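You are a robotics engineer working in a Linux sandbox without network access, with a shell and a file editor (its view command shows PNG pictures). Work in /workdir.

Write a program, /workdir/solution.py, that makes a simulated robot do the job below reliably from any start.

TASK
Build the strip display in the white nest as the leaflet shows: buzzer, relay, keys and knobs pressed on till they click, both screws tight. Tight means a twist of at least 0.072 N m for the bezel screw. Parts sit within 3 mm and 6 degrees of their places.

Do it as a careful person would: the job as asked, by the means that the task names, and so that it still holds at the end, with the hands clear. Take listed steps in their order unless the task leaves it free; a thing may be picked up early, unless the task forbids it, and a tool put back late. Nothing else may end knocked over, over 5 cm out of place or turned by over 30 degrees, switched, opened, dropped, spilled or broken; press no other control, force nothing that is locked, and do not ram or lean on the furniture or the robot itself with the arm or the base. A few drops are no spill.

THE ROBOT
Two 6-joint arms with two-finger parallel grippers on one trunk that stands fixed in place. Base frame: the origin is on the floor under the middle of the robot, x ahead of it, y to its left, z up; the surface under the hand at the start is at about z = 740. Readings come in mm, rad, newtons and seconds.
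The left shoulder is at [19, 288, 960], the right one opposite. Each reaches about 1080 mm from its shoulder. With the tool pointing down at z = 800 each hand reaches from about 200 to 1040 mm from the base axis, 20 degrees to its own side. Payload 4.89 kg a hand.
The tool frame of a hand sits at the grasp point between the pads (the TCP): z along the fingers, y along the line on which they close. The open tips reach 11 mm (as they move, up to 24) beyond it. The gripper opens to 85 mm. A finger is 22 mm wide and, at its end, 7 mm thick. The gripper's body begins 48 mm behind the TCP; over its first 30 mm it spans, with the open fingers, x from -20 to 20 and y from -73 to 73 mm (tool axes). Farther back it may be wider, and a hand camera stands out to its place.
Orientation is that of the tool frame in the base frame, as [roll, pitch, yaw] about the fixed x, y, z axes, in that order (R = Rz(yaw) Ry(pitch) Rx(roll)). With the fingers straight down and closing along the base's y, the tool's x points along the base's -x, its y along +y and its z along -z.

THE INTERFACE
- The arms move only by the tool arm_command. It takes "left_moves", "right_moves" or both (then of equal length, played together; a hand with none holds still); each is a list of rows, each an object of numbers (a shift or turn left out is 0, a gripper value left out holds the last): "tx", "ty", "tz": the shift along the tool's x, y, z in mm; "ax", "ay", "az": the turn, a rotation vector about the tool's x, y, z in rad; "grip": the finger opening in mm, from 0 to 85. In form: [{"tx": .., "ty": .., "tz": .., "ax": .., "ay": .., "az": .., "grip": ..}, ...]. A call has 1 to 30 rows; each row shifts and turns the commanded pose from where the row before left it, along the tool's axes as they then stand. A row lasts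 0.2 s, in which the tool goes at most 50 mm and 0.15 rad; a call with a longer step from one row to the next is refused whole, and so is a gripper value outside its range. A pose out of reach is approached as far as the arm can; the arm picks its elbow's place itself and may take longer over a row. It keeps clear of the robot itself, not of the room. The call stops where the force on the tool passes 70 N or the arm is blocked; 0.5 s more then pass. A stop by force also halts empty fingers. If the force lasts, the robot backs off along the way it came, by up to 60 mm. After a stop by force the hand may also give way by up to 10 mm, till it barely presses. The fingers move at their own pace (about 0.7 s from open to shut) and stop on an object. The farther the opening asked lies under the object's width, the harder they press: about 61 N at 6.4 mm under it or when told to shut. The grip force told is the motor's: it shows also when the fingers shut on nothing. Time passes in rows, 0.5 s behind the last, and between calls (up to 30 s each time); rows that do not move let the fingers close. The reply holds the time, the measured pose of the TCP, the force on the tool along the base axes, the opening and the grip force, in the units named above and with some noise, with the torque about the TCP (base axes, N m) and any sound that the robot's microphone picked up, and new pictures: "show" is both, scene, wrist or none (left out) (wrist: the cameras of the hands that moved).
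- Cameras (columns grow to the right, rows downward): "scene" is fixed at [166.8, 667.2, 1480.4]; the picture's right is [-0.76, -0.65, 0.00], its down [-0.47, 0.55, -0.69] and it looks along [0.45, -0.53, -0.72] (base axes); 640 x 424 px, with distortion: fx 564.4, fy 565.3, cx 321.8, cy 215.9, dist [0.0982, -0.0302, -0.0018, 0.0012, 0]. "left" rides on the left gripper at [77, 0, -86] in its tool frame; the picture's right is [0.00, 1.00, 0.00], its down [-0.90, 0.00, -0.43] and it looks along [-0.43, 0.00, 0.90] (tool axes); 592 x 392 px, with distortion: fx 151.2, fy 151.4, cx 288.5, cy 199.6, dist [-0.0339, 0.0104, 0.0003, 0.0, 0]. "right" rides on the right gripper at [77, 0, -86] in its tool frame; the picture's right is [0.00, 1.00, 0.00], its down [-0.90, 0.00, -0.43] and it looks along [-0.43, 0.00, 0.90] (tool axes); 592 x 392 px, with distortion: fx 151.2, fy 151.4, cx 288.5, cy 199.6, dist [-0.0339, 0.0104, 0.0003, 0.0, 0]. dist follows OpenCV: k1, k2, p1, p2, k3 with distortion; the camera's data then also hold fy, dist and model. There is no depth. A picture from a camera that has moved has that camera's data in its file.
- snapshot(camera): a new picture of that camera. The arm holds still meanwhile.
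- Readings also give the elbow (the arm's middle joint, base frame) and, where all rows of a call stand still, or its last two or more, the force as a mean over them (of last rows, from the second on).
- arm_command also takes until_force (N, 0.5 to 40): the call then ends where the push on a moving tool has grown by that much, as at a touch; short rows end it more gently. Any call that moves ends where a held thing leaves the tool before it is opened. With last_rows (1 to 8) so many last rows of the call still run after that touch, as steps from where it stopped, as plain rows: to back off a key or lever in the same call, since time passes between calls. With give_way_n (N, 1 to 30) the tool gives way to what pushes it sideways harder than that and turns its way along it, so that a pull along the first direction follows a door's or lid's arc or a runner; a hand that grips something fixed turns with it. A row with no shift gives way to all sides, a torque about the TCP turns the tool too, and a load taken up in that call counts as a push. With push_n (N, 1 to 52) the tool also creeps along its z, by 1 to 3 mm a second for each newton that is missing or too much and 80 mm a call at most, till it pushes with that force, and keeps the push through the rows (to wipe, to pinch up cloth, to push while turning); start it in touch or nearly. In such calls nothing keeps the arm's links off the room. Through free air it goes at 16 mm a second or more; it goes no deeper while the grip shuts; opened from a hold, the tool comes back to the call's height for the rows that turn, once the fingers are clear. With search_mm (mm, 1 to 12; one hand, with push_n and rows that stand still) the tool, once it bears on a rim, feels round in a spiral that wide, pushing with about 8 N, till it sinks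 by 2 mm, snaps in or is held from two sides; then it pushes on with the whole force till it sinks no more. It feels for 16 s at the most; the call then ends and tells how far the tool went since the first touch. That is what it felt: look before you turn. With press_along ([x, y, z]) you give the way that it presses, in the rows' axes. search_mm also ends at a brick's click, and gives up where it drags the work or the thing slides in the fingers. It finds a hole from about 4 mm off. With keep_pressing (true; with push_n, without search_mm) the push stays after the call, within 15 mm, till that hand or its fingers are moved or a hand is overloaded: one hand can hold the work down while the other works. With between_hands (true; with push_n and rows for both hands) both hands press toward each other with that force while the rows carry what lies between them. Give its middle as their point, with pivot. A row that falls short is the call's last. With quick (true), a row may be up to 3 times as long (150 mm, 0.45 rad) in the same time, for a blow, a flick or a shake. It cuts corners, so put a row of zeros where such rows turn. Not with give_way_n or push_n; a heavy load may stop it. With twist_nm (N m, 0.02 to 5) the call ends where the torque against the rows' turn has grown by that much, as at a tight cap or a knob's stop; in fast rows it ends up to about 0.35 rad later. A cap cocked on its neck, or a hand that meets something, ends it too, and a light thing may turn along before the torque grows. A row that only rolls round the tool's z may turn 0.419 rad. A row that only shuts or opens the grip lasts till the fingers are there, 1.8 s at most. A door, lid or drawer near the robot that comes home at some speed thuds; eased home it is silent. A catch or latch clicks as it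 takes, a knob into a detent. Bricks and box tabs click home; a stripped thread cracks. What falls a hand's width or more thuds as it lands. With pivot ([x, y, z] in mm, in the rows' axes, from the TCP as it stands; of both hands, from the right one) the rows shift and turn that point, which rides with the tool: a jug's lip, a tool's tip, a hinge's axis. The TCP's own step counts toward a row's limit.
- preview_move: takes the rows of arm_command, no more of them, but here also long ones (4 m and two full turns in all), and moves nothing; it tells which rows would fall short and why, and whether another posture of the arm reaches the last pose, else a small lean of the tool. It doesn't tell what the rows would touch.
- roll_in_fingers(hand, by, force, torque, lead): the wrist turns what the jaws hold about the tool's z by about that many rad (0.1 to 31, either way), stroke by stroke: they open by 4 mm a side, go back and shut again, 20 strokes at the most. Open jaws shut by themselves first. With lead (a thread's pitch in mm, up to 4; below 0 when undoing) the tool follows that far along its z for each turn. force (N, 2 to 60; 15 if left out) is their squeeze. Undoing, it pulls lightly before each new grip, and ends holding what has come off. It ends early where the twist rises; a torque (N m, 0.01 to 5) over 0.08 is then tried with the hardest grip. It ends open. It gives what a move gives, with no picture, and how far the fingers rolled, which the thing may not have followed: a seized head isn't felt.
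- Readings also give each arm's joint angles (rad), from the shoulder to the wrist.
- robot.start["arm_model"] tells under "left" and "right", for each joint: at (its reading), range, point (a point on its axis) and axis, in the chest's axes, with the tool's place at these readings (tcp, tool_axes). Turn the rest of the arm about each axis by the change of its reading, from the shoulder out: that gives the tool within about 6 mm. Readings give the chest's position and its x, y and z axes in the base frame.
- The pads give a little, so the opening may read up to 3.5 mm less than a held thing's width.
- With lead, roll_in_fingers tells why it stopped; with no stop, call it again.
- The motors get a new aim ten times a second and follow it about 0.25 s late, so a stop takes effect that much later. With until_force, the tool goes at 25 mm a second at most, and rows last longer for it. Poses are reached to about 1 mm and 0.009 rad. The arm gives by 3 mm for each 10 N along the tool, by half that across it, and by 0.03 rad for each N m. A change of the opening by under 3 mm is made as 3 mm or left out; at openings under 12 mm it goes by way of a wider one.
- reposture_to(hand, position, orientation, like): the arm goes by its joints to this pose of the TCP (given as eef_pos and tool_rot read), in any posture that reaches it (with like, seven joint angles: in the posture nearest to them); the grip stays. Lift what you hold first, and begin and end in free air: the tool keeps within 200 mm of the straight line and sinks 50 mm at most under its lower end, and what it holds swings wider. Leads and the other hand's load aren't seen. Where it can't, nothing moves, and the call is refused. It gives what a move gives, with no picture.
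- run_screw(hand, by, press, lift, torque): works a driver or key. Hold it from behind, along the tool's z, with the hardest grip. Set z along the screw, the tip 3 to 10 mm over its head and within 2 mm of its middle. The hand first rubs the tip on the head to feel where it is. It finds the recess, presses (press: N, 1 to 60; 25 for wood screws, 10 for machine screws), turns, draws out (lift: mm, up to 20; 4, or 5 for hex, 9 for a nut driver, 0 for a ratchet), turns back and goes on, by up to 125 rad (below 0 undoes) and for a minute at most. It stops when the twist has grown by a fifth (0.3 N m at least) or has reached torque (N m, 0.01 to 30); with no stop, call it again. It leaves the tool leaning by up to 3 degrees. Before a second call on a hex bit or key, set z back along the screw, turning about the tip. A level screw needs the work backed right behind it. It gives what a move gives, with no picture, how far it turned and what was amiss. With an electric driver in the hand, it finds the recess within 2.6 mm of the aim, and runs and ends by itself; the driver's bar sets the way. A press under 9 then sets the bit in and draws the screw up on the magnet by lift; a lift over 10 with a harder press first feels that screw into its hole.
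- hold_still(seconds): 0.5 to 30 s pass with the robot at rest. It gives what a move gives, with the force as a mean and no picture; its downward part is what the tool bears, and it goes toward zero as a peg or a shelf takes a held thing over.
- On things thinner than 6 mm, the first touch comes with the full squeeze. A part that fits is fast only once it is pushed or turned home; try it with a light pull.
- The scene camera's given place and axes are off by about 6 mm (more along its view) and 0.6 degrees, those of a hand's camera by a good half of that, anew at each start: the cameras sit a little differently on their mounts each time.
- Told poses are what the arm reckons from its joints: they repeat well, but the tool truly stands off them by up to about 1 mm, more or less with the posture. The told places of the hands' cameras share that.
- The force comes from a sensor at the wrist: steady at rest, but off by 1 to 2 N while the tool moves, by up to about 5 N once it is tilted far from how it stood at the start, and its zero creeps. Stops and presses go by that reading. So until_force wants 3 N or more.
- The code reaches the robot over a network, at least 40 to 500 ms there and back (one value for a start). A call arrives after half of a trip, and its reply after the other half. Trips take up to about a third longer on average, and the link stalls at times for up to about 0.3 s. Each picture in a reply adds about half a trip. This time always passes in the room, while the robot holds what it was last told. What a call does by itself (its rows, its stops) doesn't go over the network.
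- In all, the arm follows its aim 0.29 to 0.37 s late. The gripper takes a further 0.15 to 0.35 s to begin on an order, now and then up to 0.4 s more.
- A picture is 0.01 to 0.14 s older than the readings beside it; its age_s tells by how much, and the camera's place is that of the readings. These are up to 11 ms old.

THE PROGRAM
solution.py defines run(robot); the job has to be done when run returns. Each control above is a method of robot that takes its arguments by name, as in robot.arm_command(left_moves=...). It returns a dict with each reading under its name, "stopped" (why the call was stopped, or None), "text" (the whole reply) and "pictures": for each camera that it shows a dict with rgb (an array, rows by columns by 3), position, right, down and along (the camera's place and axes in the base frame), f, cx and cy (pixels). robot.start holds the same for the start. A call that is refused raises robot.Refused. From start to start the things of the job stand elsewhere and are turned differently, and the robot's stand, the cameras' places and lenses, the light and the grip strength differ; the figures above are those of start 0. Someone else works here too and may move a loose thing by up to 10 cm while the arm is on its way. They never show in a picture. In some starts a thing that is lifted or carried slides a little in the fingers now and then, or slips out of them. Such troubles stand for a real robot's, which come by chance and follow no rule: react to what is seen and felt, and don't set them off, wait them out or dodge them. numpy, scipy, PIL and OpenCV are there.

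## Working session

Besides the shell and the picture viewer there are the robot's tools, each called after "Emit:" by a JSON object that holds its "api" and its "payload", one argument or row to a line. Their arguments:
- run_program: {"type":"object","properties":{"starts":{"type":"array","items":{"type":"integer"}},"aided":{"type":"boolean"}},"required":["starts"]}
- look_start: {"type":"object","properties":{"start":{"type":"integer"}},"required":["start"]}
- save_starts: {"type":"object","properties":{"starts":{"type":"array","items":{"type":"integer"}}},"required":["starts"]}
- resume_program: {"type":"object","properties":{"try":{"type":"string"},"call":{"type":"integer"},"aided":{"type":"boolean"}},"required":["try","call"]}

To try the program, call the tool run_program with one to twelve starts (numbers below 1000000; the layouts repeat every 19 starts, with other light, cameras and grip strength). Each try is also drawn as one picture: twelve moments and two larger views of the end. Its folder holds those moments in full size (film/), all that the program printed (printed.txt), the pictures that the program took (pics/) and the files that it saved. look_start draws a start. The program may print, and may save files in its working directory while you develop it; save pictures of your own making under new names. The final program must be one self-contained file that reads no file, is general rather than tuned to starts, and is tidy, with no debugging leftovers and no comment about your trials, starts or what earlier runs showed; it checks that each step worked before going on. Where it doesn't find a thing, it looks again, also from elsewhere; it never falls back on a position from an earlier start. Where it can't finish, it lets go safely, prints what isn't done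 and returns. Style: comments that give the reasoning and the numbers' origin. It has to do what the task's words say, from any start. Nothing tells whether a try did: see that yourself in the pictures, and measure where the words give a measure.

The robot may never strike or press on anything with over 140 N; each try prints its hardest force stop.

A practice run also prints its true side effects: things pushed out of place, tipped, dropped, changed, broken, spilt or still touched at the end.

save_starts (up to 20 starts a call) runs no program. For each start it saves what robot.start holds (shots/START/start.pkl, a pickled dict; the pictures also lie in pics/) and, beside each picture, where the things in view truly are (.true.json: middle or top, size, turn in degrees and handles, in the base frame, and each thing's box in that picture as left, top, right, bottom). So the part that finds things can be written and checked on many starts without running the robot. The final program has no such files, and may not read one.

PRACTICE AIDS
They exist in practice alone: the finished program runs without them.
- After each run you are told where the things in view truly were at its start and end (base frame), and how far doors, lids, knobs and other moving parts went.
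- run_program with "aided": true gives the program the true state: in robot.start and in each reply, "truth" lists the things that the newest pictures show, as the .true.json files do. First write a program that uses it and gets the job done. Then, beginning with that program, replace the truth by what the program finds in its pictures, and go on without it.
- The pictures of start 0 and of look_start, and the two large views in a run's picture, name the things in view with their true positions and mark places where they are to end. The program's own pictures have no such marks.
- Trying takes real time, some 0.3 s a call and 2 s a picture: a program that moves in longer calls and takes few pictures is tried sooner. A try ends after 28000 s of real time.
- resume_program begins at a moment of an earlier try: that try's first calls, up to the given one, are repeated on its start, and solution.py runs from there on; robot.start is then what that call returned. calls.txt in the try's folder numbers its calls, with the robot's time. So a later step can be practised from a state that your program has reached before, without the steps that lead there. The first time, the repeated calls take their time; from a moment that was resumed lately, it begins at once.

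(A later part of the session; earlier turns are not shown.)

View /workdir/tmp/m0.png

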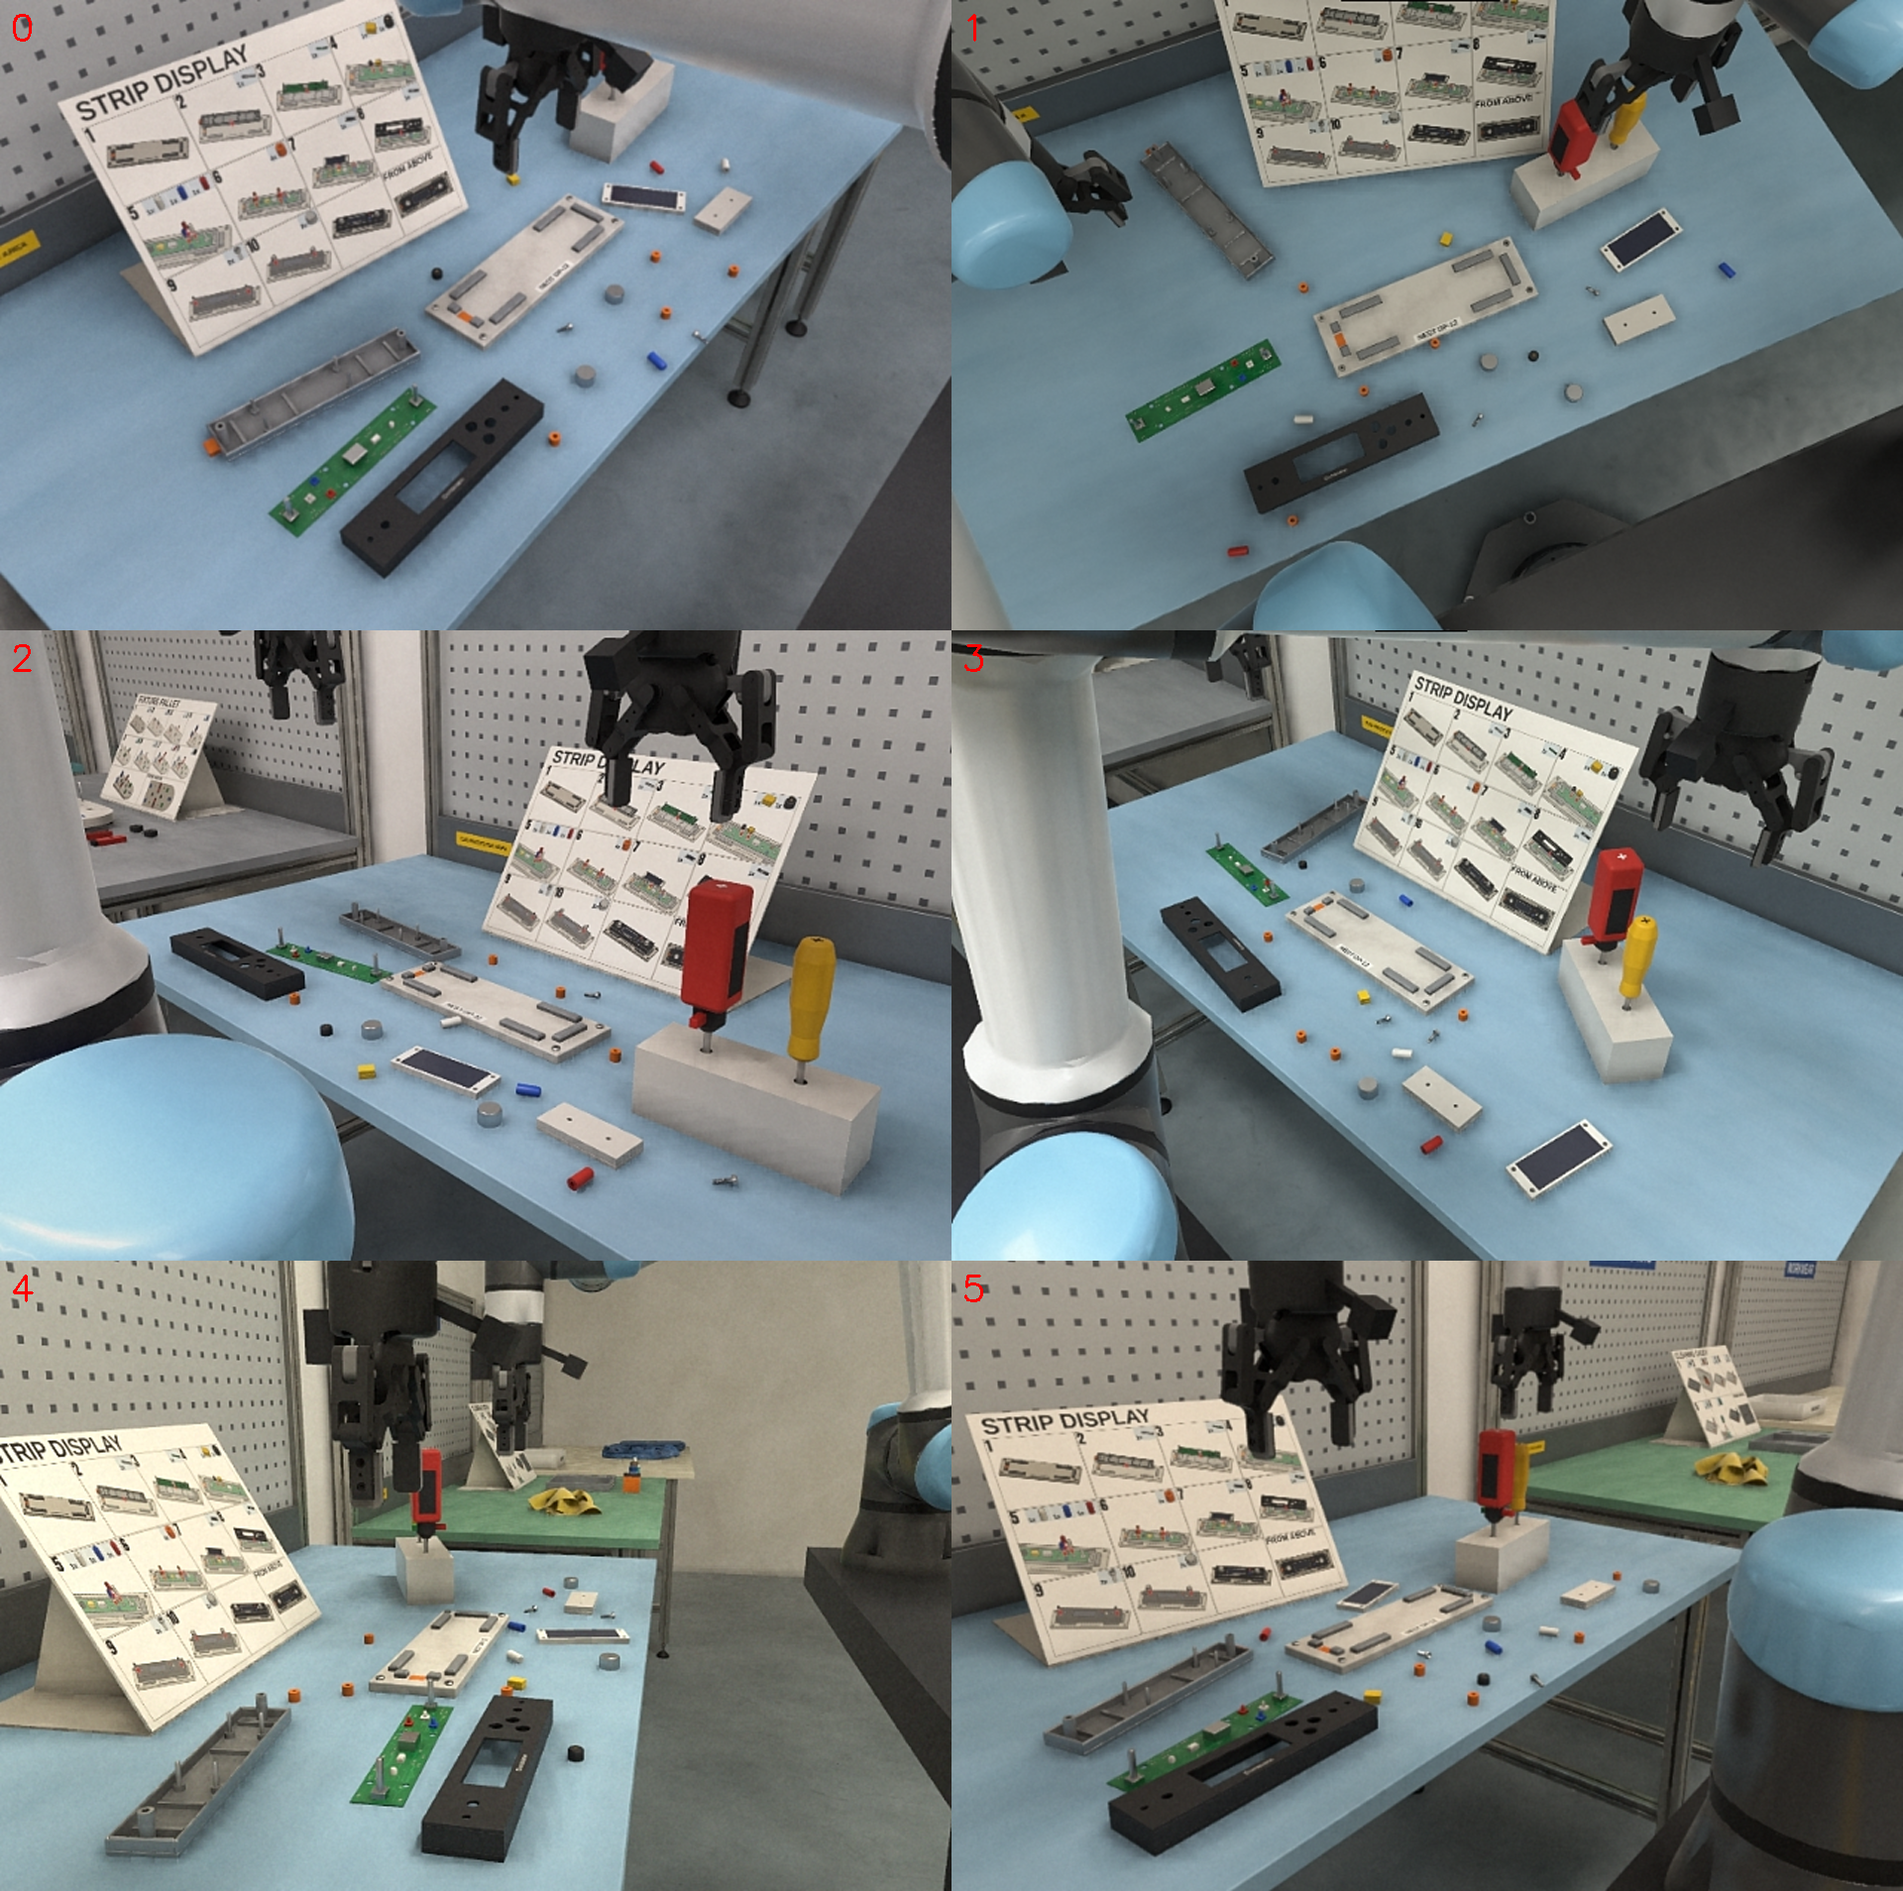

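View /workdir/tmp/m1.png

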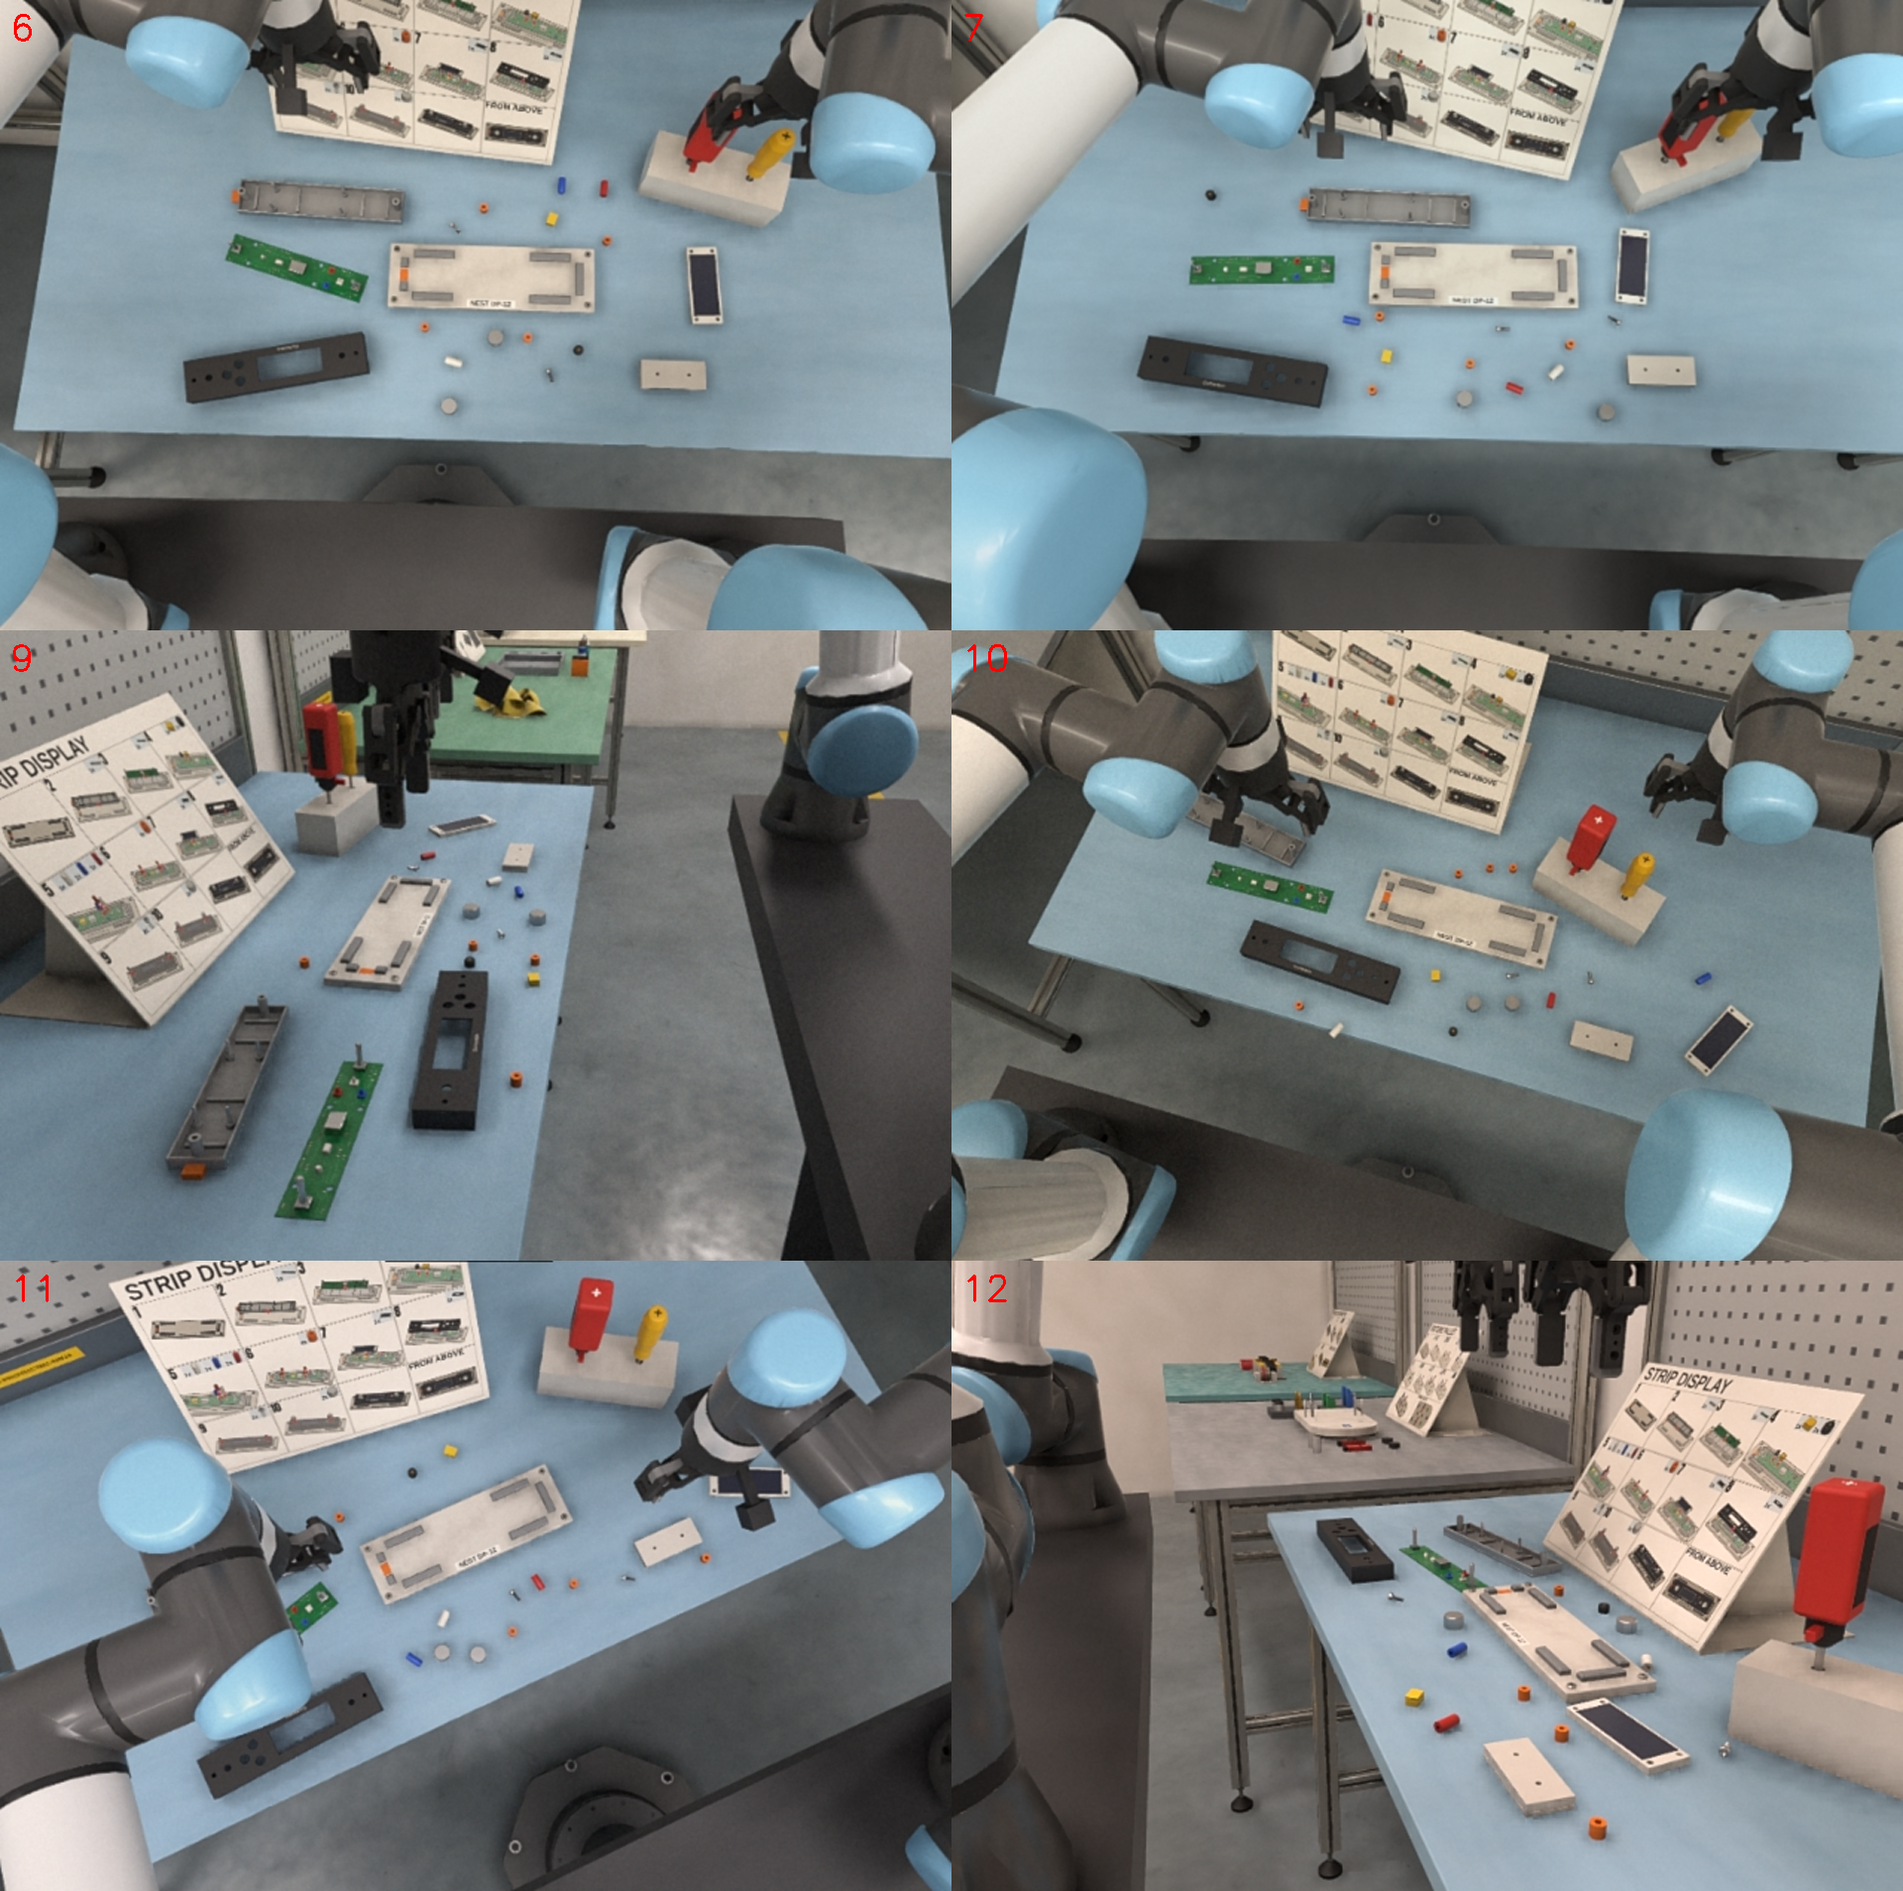

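View /workdir/tmp/m2.png

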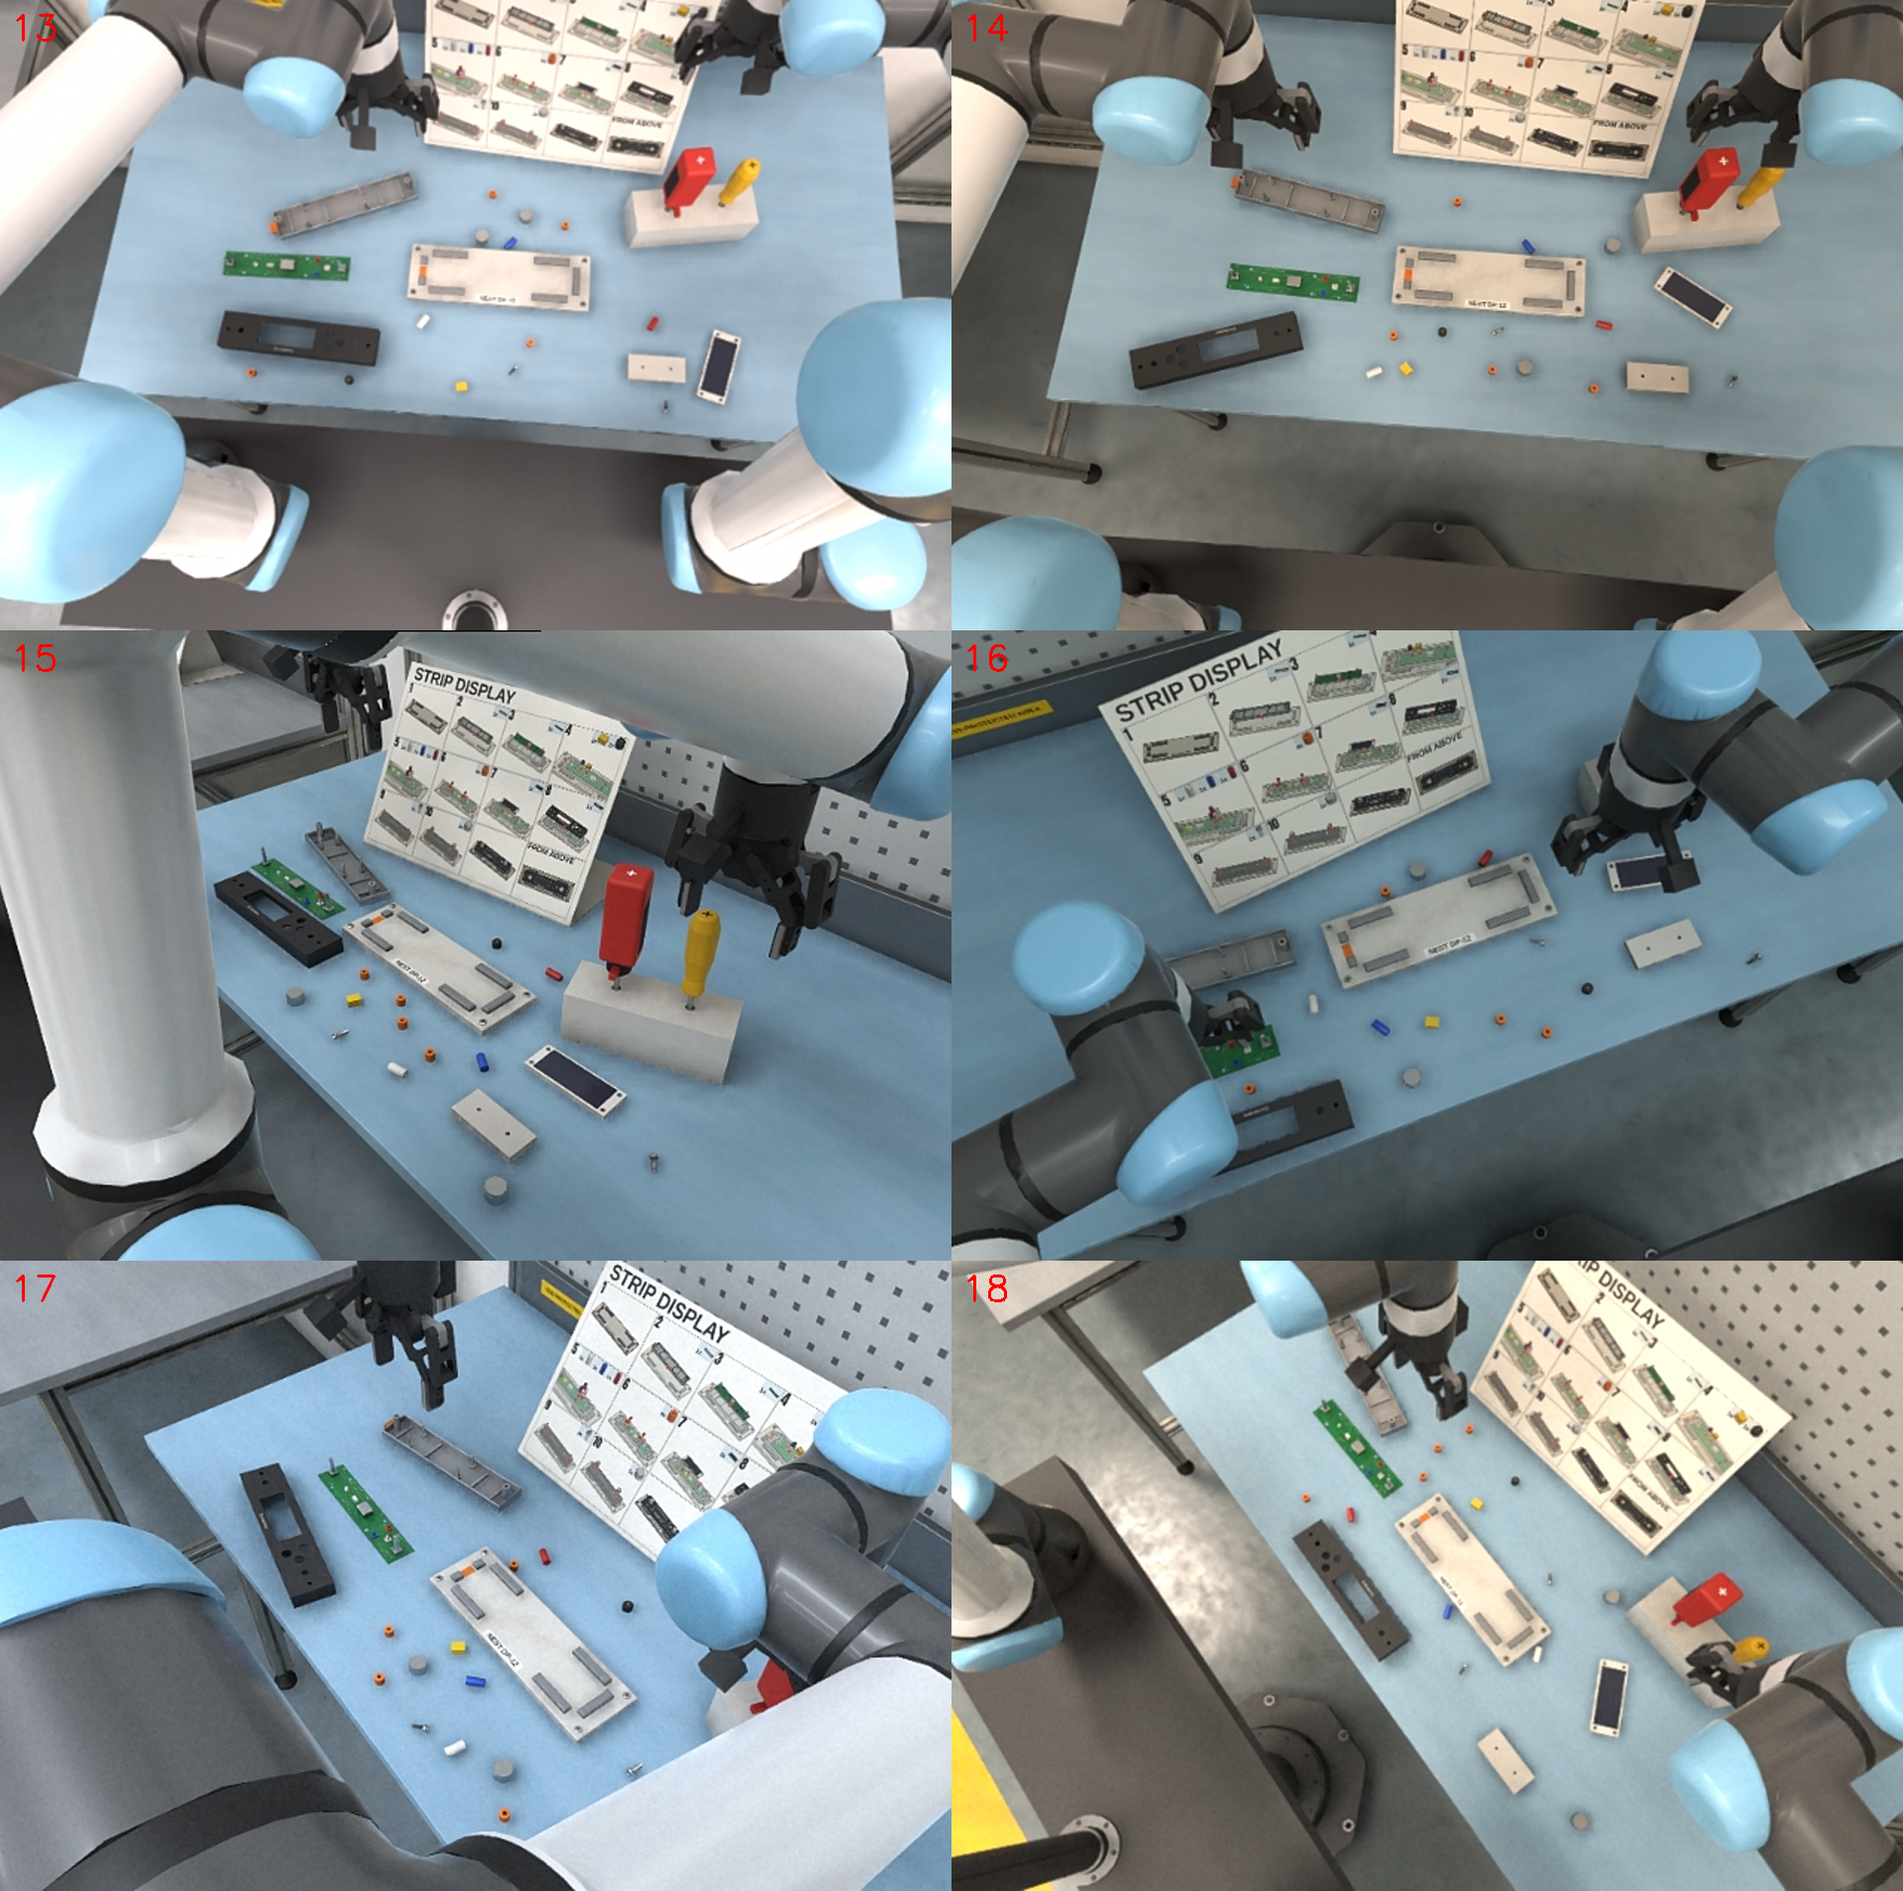

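```bash
cd /workdir; cat > tmp/tab.py <<'E'
import json,pickle,glob,numpy as np,collections
ids=[0,1,2,3,4,5,6,7,9,10,11,12,13,14,15,16,17,18]
allT=collections.defaultdict(list)
for i in ids:
    T={}
    for c in ('scene','left','right'):
        for t in json.load(open(f'shots/{i}/pics/000_{c}.true.json'))['things']:
            T[(t['name'],tuple(t['centre']))]=t
    s=pickle.load(open(f'shots/{i}/start.pkl','rb'))
    print(i,len(T),s['left_eef_pos'],s['right_eef_pos'],s['chest position'],s['chest axes'][0],[ (round(p['f']),p['rgb'].shape[:2]) for p in s['pictures'].values()])
    for t in T.values(): allT[t['name']].append((i,t))
for n,l in allT.items():
    c=np.array([t['centre'] for i,t in l])
    print(n,len(l),c.min(0),c.max(0),set(tuple(t['size']) for i,t in l),set(t['tilt'] for i,t in l), set(k for i,t in l for k in t)-{'name','centre','size','yaw','tilt','foot_top_z','box'})
    if n in('rear housing','circuit board','front bezel'): print('   ',[int(t['yaw']) for i,t in l])
E
python3 tmp/tab.py
```

```text
0 16 [546.5, 127.5, 1044.2] [720.5, -352.5, 998.1] [-0.1, -0.0, 960.1] [1.0, 0.0004, 0.0] [(564, (424, 640)), (151, (392, 592)), (151, (392, 592))]
1 16 [654.3, 431.1, 1046.2] [543.5, -135.9, 1078.1] [0.1, 0.1, 960.2] [1.0, 0.0, 0.0] [(513, (424, 640)), (151, (392, 592)), (151, (392, 592))]
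2 16 [559.8, 235.7, 1079.1] [532.9, -296.4, 1047.1] [-0.1, -0.0, 960.1] [1.0, 0.0, 0.0] [(564, (424, 640)), (151, (392, 592)), (151, (392, 592))]
3 16 [576.3, 148.4, 1061.0] [623.1, -513.0, 1082.2] [0.1, 0.0, 960.0] [1.0, 0.0004, 0.0] [(504, (424, 640)), (151, (392, 592)), (151, (392, 592))]
4 16 [581.6, 312.1, 986.0] [590.3, -221.0, 980.7] [-0.0, -0.0, 960.0] [1.0, 0.0, 0.0] [(564, (424, 640)), (151, (392, 592)), (151, (392, 592))]
5 16 [514.1, 357.7, 1023.7] [602.2, -137.2, 1002.6] [0.1, 0.2, 960.1] [1.0, 0.0, 0.0] [(551, (424, 640)), (151, (392, 592)), (151, (392, 592))]
6 16 [631.3, 103.4, 1024.1] [573.7, -385.6, 1037.7] [0.2, -0.1, 960.1] [1.0, 0.0004, 0.0] [(490, (424, 640)), (151, (392, 592)), (151, (392, 592))]
7 16 [628.0, 114.9, 981.1] [600.4, -307.9, 1039.9] [0.1, 0.0, 960.1] [1.0, 0.0, 0.0] [(495, (424, 640)), (151, (392, 592)), (151, (392, 592))]
9 16 [539.2, 153.8, 1017.8] [607.4, -295.5, 997.2] [0.2, 0.2, 960.0] [1.0, 0.0004, 0.0] [(548, (424, 640)), (151, (392, 592)), (151, (392, 592))]
10 16 [511.2, 230.6, 1080.6] [688.8, -264.6, 1027.8] [-0.1, 0.1, 959.8] [1.0, 0.0, 0.0] [(496, (424, 640)), (151, (392, 592)), (151, (392, 592))]
11 16 [592.2, 272.3, 1078.8] [528.9, -185.5, 996.0] [0.1, 0.0, 959.9] [1.0, 0.0, 0.0] [(516, (424, 640)), (151, (392, 592)), (151, (392, 592))]
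12 16 [553.3, 90.2, 1048.8] [489.6, -272.3, 1063.4] [0.2, -0.1, 960.1] [1.0, 0.0, 0.0] [(564, (424, 640)), (151, (392, 592)), (151, (392, 592))]
13 16 [535.7, 165.7, 1024.5] [635.2, -269.8, 1024.3] [-0.2, 0.0, 960.0] [1.0, 0.0, 0.0] [(439, (424, 640)), (151, (392, 592)), (151, (392, 592))]
14 16 [620.5, 240.5, 1080.6] [692.5, -325.0, 1024.8] [0.0, 0.1, 960.1] [1.0, 0.0004, 0.0] [(485, (424, 640)), (151, (392, 592)), (151, (392, 592))]
15 16 [540.1, 150.1, 1021.4] [584.7, -380.6, 980.0] [-0.0, 0.0, 960.0] [1.0, 0.0, 0.0] [(510, (424, 640)), (151, (392, 592)), (151, (392, 592))]
16 16 [499.2, 352.6, 986.9] [550.2, -111.1, 998.8] [0.0, 0.0, 960.0] [1.0, 0.0, 0.0] [(562, (424, 640)), (151, (392, 592)), (151, (392, 592))]
17 16 [536.5, 162.8, 1071.1] [607.3, -284.2, 980.2] [0.0, 0.1, 959.9] [1.0, 0.0, 0.0] [(564, (424, 640)), (151, (392, 592)), (151, (392, 592))]
18 16 [625.5, 177.9, 1049.8] [646.3, -342.0, 1062.5] [-0.0, 0.1, 959.8] [1.0, 0.0004, 0.0] [(445, (424, 640)), (151, (392, 592)), (151, (392, 592))]
rear housing 18 [542.  82. 755.] [796. 418. 755.] {(254.0, 51.0, 30.0)} {0} set()
    [-103, -161, -94, -169, 97, 102, -92, -91, -81, -101, 86, -78, -67, -101, -103, -94, -79, -102]
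circuit board 18 [429. 186. 757.] [612. 426. 757.] {(208.0, 43.0, 34.0)} {0} set()
    [91, -83, 99, -97, -86, -83, -106, -88, -87, -89, -74, -82, -88, -92, -90, -90, -93, -88]
orange spacer 72 [ 244. -387.  745.] [751. 382. 745.] {(12.0, 12.0, 11.0)} {0} set()
screen module 18 [ 311. -504.  744.] [741.  40. 744.] {(114.0, 43.0, 8.0)} {0} set()
front bezel 18 [304.  46. 752.] [509. 439. 752.] {(249.0, 58.0, 24.0)} {0} set()
    [-90, -90, -90, 83, -90, -90, 101, -98, -84, -93, 93, 91, -93, 109, -89, 88, -102, 89]
round buzzer 18 [ 244. -227.  745.] [754. 342. 745.] {(14.0, 14.0, 10.0)} {0} set()
yellow relay 18 [ 247. -188.  745.] [767. 274. 745.] {(17.0, 13.0, 10.0)} {0} set()
red key cap 18 [ 332. -396.  745.] [739. 445. 745.] {(11.0, 11.0, 24.0)} {90} set()
blue key cap 18 [ 416. -392.  745.] [698. 194. 745.] {(11.0, 11.0, 24.0)} {90} set()
white key cap 18 [ 349. -356.  745.] [653. 312. 745.] {(11.0, 11.0, 24.0)} {90} set()
bezel screw 36 [ 241. -422.  743.] [755. 150. 743.] {(9.0, 9.0, 20.0)} {81, 76} set()
silver knob 18 [ 296. -391.  747.] [711. 109. 747.] {(23.0, 23.0, 15.0)} {0} set()
```

```bash
cd /workdir
mkdir -p dev; cat > dev/base0.py <<'E'
import numpy as np, cv2, time, pickle
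from scipy.spatial.transform import Rotation as Rot
def rz(a): return Rot.from_euler('z',a).as_matrix()
def ry(a): return Rot.from_euler('y',a).as_matrix()
def rx(a): return Rot.from_euler('x',a).as_matrix()
DOWN=np.diag([-1.,1.,-1.])
class B:
    def __init__(s,robot):
        s.r=robot; s.last=robot.start; s.n=0
    def pose(s,h):
        return np.array(s.last[h+'_eef_pos']), Rot.from_euler('xyz',s.last[h+'_tool_rot']).as_matrix()
    def rows(s,h,p,R,step=45,turn=0.14,grip=None):
        p0,R0=s.pose(h)
        rv=Rot.from_matrix(R0.T@R).as_rotvec(); d=np.array(p)-p0
        n=max(1,int(np.ceil(max(np.linalg.norm(d)/step,np.linalg.norm(rv)/turn))))
        out=[];Rc=R0
        for i in range(n):
            t=Rc.T@d/n; a=rv/n
            row=dict(zip(('tx','ty','tz','ax','ay','az'),map(float,[*t,*a])))
            if grip is not None: row['grip']=grip
            out.append(row); Rc=Rc@Rot.from_rotvec(a).as_matrix()
        return out
    def cmd(s,h,rows,**k):
        s.last=s.r.arm_command(**{h+'_moves':rows},**k); return s.last
    def go(s,h,p,R,grip=None,step=45,**k):
        rows=s.rows(h,p,R,step=step,grip=grip)
        while len(rows)>30:
            s.cmd(h,rows[:30]); rows=rows[30:]
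        r=s.cmd(h,rows,**k)
        q,Q=s.pose(h)
        print('go',h,np.round(p,1),'err',np.round(q-p,2),np.round(Rot.from_matrix(Q@R.T).as_rotvec(),4),r['stopped'],r['clock'],r[h+'_wrist_force'])
        return r
    def snap(s,cam,name):
        r=s.r.snapshot(camera=cam); 
        pic=dict(r['pictures'][cam]); 
        if cam+'_eef_pos' in r: s.last=r
        if cam!='scene':
            pic['tcp']=s.pose(cam); pic['gap']=s.last[cam+'_finger_gap']
        pickle.dump(pic,open(name+'.pkl','wb')); return r
    def camgo(s,h,target,dist,R,**k):
        "camera axis through target"
        along=R@np.array([-0.43,0,0.903]); c=np.array(target)-along*dist
        return s.go(h,c-R@np.array([77,0,-86.]),R,**k)
E
cat dev/base0.py > solution.py; cat >> solution.py <<'E'
def run(robot):
    b=B(robot)
    print([a for a in dir(robot) if not a.startswith('__')])
    print(robot.start.get('truth'))
    r=b.go('left',[600,0,900],DOWN); print(r['text'])
    r=b.snap('left','nest'); print(r['text'], r.keys())
    b.go('left',[600,0,900],DOWN)
    b.snap('left','nest2')
    b.go('left',[690,324,900],DOWN)
    b.go('left',[720,324,800],DOWN); b.snap('left','housing')
    b.go('left',[630,350,800],DOWN); b.snap('left','board')
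    b.go('left',[540,305,800],DOWN); b.snap('left','bezel')
    b.go('left',[540,305,900],DOWN)
    b.go('left',[680,100,950],ry(-0.3)@DOWN); b.snap('left','leaf')
    b.snap('scene','scene')
E
```

```text
(no output)
```

Emit:
{"api": "run_program", "payload": {
  "starts": [0],
  "aided": true
}}

```text
start 0: the program ran to its end; ended at 17 s after 15 calls; force stops 0; side effects: none; picture: runs/002_start0/film.png
truly, at the start (base frame, mm): rear housing middle [690.0, 324.0, 755.0], turned -103.0 degrees; circuit board middle [594.0, 350.0, 757.0], turned 91.0 degrees; orange spacer middle [455.0, -40.0, 745.0], turned -80.0 degrees; orange spacer middle [429.0, -160.0, 745.0], turned 143.0 degrees; orange spacer middle [520.0, -121.0, 745.0], turned 100.0 degrees; orange spacer middle [447.0, 200.0, 745.0], turned 54.0 degrees; screen module middle [599.0, -215.0, 744.0], turned -151.0 degrees; front bezel middle [505.0, 305.0, 752.0], turned -90.0 degrees; round buzzer middle [718.0, 88.0, 745.0], turned -45.0 degrees; yellow relay middle [767.0, -131.0, 745.0], turned -20.0 degrees; red key cap middle [622.0, -288.0, 745.0], turned 157.0 degrees; blue key cap middle [422.0, 34.0, 745.0], turned 164.0 degrees; white key cap middle [550.0, -356.0, 745.0], turned -55.0 degrees; bezel screw middle [536.0, 59.0, 743.0], turned 120.0 degrees; bezel screw middle [403.0, -34.0, 743.0], turned -131.0 degrees; silver knob middle [472.0, 107.0, 747.0], turned -19.0 degrees
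truly, at the end (base frame, mm): rear housing middle [690.0, 324.0, 755.0], turned -103.0 degrees; circuit board middle [594.0, 350.0, 757.0], turned 91.0 degrees; orange spacer middle [455.0, -40.0, 745.0], turned -80.0 degrees; orange spacer middle [429.0, -160.0, 745.0], turned 143.0 degrees; orange spacer middle [520.0, -121.0, 745.0], turned 100.0 degrees; orange spacer middle [447.0, 200.0, 745.0], turned 54.0 degrees; screen module middle [599.0, -215.0, 744.0], turned -151.0 degrees; front bezel middle [505.0, 305.0, 752.0], turned -90.0 degrees; round buzzer middle [718.0, 88.0, 745.0], turned -45.0 degrees; yellow relay middle [767.0, -131.0, 745.0], turned -20.0 degrees; red key cap middle [622.0, -288.0, 745.0], turned 157.0 degrees; blue key cap middle [422.0, 34.0, 745.0], turned 164.0 degrees; white key cap middle [550.0, -356.0, 745.0], turned -55.0 degrees; bezel screw middle [536.0, 59.0, 743.0], turned 120.0 degrees; bezel screw middle [403.0, -34.0, 743.0], turned -131.0 degrees; silver knob middle [472.0, 107.0, 747.0], turned -19.0 degrees
.0, 'tilt': 0, 'foot_top_z': [740.0, 750.0]}, {'name': 'red key cap', 'centre': [622.0, -288.0, 745.0], 'size': [11.0, 11.0, 24.0], 'yaw': 157.0, 'tilt': 90, 'foot_top_z': [740.0, 751.0]}, {'name': 'blue key cap', 'centre': [422.0, 34.0, 745.0], 'size': [11.0, 11.0, 24.0], 'yaw': 164.0, 'tilt': 90, 'foot_top_z': [740.0, 751.0]}, {'name': 'white key cap', 'centre': [550.0, -356.0, 745.0], 'size': [11.0, 11.0, 24.0], 'yaw': -55.0, 'tilt': 90, 'foot_top_z': [740.0, 751.0]}, {'name': 'bezel screw', 'centre': [536.0, 59.0, 743.0], 'size': [9.0, 9.0, 20.0], 'yaw': 120.0, 'tilt': 81, 'foot_top_z': [736.0, 750.0]}, {'name': 'bezel screw', 'centre': [403.0, -34.0, 743.0], 'size': [9.0, 9.0, 20.0], 'yaw': -131.0, 'tilt':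 76, 'foot_top_z': [735.0, 751.0]}, {'name': 'silver knob', 'centre': [472.0, 107.0, 747.0], 'size': [23.0, 23.0, 15.0], 'yaw': -19.0, 'tilt': 0, 'foot_top_z': [740.0, 755.0]}]
go left [600   0 900] err [ 0.1 -0.1  0. ] [0.0036 0.002  0.0016] None 1.9 [-0.2, 0.1, -0.1]
clock: 1.9
left_eef_pos: [600.1, -0.1, 900.0]
left_tool_rot: [3.138, -0.002, -3.14]
left_wrist_force: [-0.2, 0.1, -0.1]
left_moment: [-0.02, -0.02, -0.01]
left_finger_gap: 85.2
left_gripper_force: 0.0
left_joint angles: [0.464, 0.553, 0.0, 1.494, 2.042, 1.573, 0.466]
left_elbow: [255.9, 314.1, 1321.8]
right_eef_pos: [720.2, -353.0, 998.1]
right_tool_rot: [-3.138, 0.0, -3.14]
right_wrist_force: [0.3, -0.4, -0.4]
right_moment: [0.07, 0.04, 0.0]
right_finger_gap: 85.2
right_gripper_force: 0.2
right_joint angles: [-0.101, 0.419, 0.0, 1.431, 1.85, 1.574, -0.103]
right_elbow: [233.0, -430.9, 1348.1]
left joints allow a turn about the tool's z of: [3.491, -2.443]
chest position: [-0.1, -0.1, 960.1]
chest axes: [[1.0, -0.0001, 0.0], [0.0001, 1.0, 0.0001], [0.0, -0.0001, 1.0]]
taken dict_keys(['stopped', 'text', 'taken', 'truth', 'pictures'])
go left [600   0 900] err [ 0.3 -0.1  0. ] [0.0016 0.     0.0016] None 3.5 [0.1, 0.2, -0.1]
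go left [690 324 900] err [ 0.3 -0.5 -0.9] [-0.0086 -0.004   0.0006] None 6.5 [-0.2, 0.5, -0.2]
go left [720 324 800] err [ 0.4 -0.3 -0.3] [ 0.0016 -0.     -0.0086] None 8.1 [-0.2, 0.1, 0.2]
go left [630 350 800] err [-0.5  0.2 -0.1] [ 0.0006 -0.002   0.0006] None 10.2 [0.5, 0.1, -0.4]
go left [540 305 800] err [ 0.6 -0.7  0.4] [ 0.0026 -0.004   0.0006] None 12.2 [0.5, 0.2, 0.1]
go left [540 305 900] err [ 0.9  0.2 -0.2] [-0.0056  0.005   0.0004] None 14.2 [0.0, -0.1, -0.2]
go left [680 100 950] err [ 0.3 -0.5 -0.8] [0.0034 0.008  0.0046] None 16.3 [0.0, 1.0, -0.3]
```

```bash
cd /workdir; ls runs/002_start0 runs/002_start0/*/; cat runs/002_start0/calls.txt | cut -c1-200; head -c 1500 runs/002_start0/printed.txt
```

```text
runs/002_start0:
bezel.pkl
board.pkl
calls.txt
film
film.png
housing.pkl
leaf.pkl
nest.pkl
nest2.pkl
pics
printed.txt
scene.pkl
solution.py

runs/002_start0/film/:
00_0s.png
01_0s.png
02_6s.png
03_6s.png
04_6s.png
05_12s.png
06_12s.png
07_17s.png
08_17s.png
09_17s.png
10_17s.png
11_17s.png

runs/002_start0/pics/:
000_left.json
000_left.png
000_right.json
000_right.png
000_scene.json
000_scene.png
002_left.json
002_left.png
004_left.json
004_left.png
008_left.json
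008_left.png
010_left.json
010_left.png
013_left.json
013_left.png
016_left.json
016_left.png
017_scene.json
017_scene.png
1 1.9 s arm_command
2 2.2 s snapshot
3 3.5 s arm_command
4 3.8 s snapshot
5 6.5 s arm_command
6 8.1 s arm_command
7 8.4 s snapshot
8 10.2 s arm_command
9 10.5 s snapshot
10 12.2 s arm_command
11 12.5 s snapshot
12 14.2 s arm_command
13 16.3 s arm_command
14 16.6 s snapshot
15 17.0 s snapshot
['Refused', '_answer', '_n', 'start']
[{'name': 'rear housing', 'centre': [690.0, 324.0, 755.0], 'size': [254.0, 51.0, 30.0], 'yaw': -103.0, 'tilt': 0, 'foot_top_z': [740.0, 770.0]}, {'name': 'circuit board', 'centre': [594.0, 350.0, 757.0], 'size': [208.0, 43.0, 34.0], 'yaw': 91.0, 'tilt': 0, 'foot_top_z': [740.0, 774.0]}, {'name': 'orange spacer', 'centre': [455.0, -40.0, 745.0], 'size': [12.0, 12.0, 11.0], 'yaw': -80.0, 'tilt': 0, 'foot_top_z': [740.0, 751.0]}, {'name': 'orange spacer', 'centre': [429.0, -160.0, 745.0], 'size': [12.0, 12.0, 11.0], 'yaw': 143.0, 'tilt': 0, 'foot_top_z': [740.0, 751.0]}, {'name': 'orange spacer', 'centre': [520.0, -121.0, 745.0], 'size': [12.0, 12.0, 11.0], 'yaw': 100.0, 'tilt': 0, 'foot_top_z': [740.0, 751.0]}, {'name': 'orange spacer', 'centre': [447.0, 200.0, 745.0], 'size': [12.0, 12.0, 11.0], 'yaw': 54.0, 'tilt': 0, 'foot_top_z': [740.0, 751.0]}, {'name': 'screen module', 'centre': [599.0, -215.0, 744.0], 'size': [114.0, 43.0, 8.0], 'yaw': -151.0, 'tilt': 0, 'foot_top_z': [740.0, 748.0]}, {'name': 'front bezel', 'centre': [505.0, 305.0, 752.0], 'size': [249.0, 58.0, 24.0], 'yaw': -90.0, 'tilt': 0, 'foot_top_z': [740.0, 764.0]}, {'name': 'round buzzer', 'centre': [718.0, 88.0, 745.0], 'size': [14.0, 14.0, 10.0], 'yaw': -45.0, 'tilt': 0, 'foot_top_z': [740.0, 750.0]}, {'name': 'yellow relay', 'centre': [767.0, -131.0, 745.0],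 'size': [17.0, 13.0, 10.0], 'yaw': -20.0, 'tilt': 0, 'foot_top_z': [740.0, 750.0]}, {'name': 'red key cap', 'centr
```

```bash
cd /workdir; python3 -c "
import cv2, numpy as np
ims=[cv2.imread(f'runs/002_start0/pics/{i}_left.png') for i in ('002','008','010','013')]
ims=[cv2.resize(im[0:300],None,fx=1.6,fy=1.6,interpolation=cv2.INTER_CUBIC) for im in ims]
cv2.imwrite('tmp/a.png',np.vstack([np.hstack(ims[:2]),np.hstack(ims[2:])]))
"; cat runs/002_start0/pics/00[24]_left.json
```

```text
{"position": [523.6, -1.6, 986.5], "right": [-0.0016, 1.0, 0.0019], "down": [0.9028, 0.0006, 0.4301], "along": [0.4301, 0.0023, -0.9028], "f": 151.2, "cx": 288.5, "cy": 199.6, "fy": 151.4, "dist": [-0.0339, 0.0104, 0.0003, 0.0, 0], "model": "radial", "age_s": 0.053}{"position": [523.7, -1.5, 986.7], "right": [-0.0017, 1.0, 0.0013], "down": [0.9025, 0.001, 0.4306], "along": [0.4306, 0.0018, -0.9025], "f": 151.2, "cx": 288.5, "cy": 199.6, "fy": 151.4, "dist": [-0.0339, 0.0104, 0.0003, 0.0, 0], "model": "radial", "age_s": 0.037}
```

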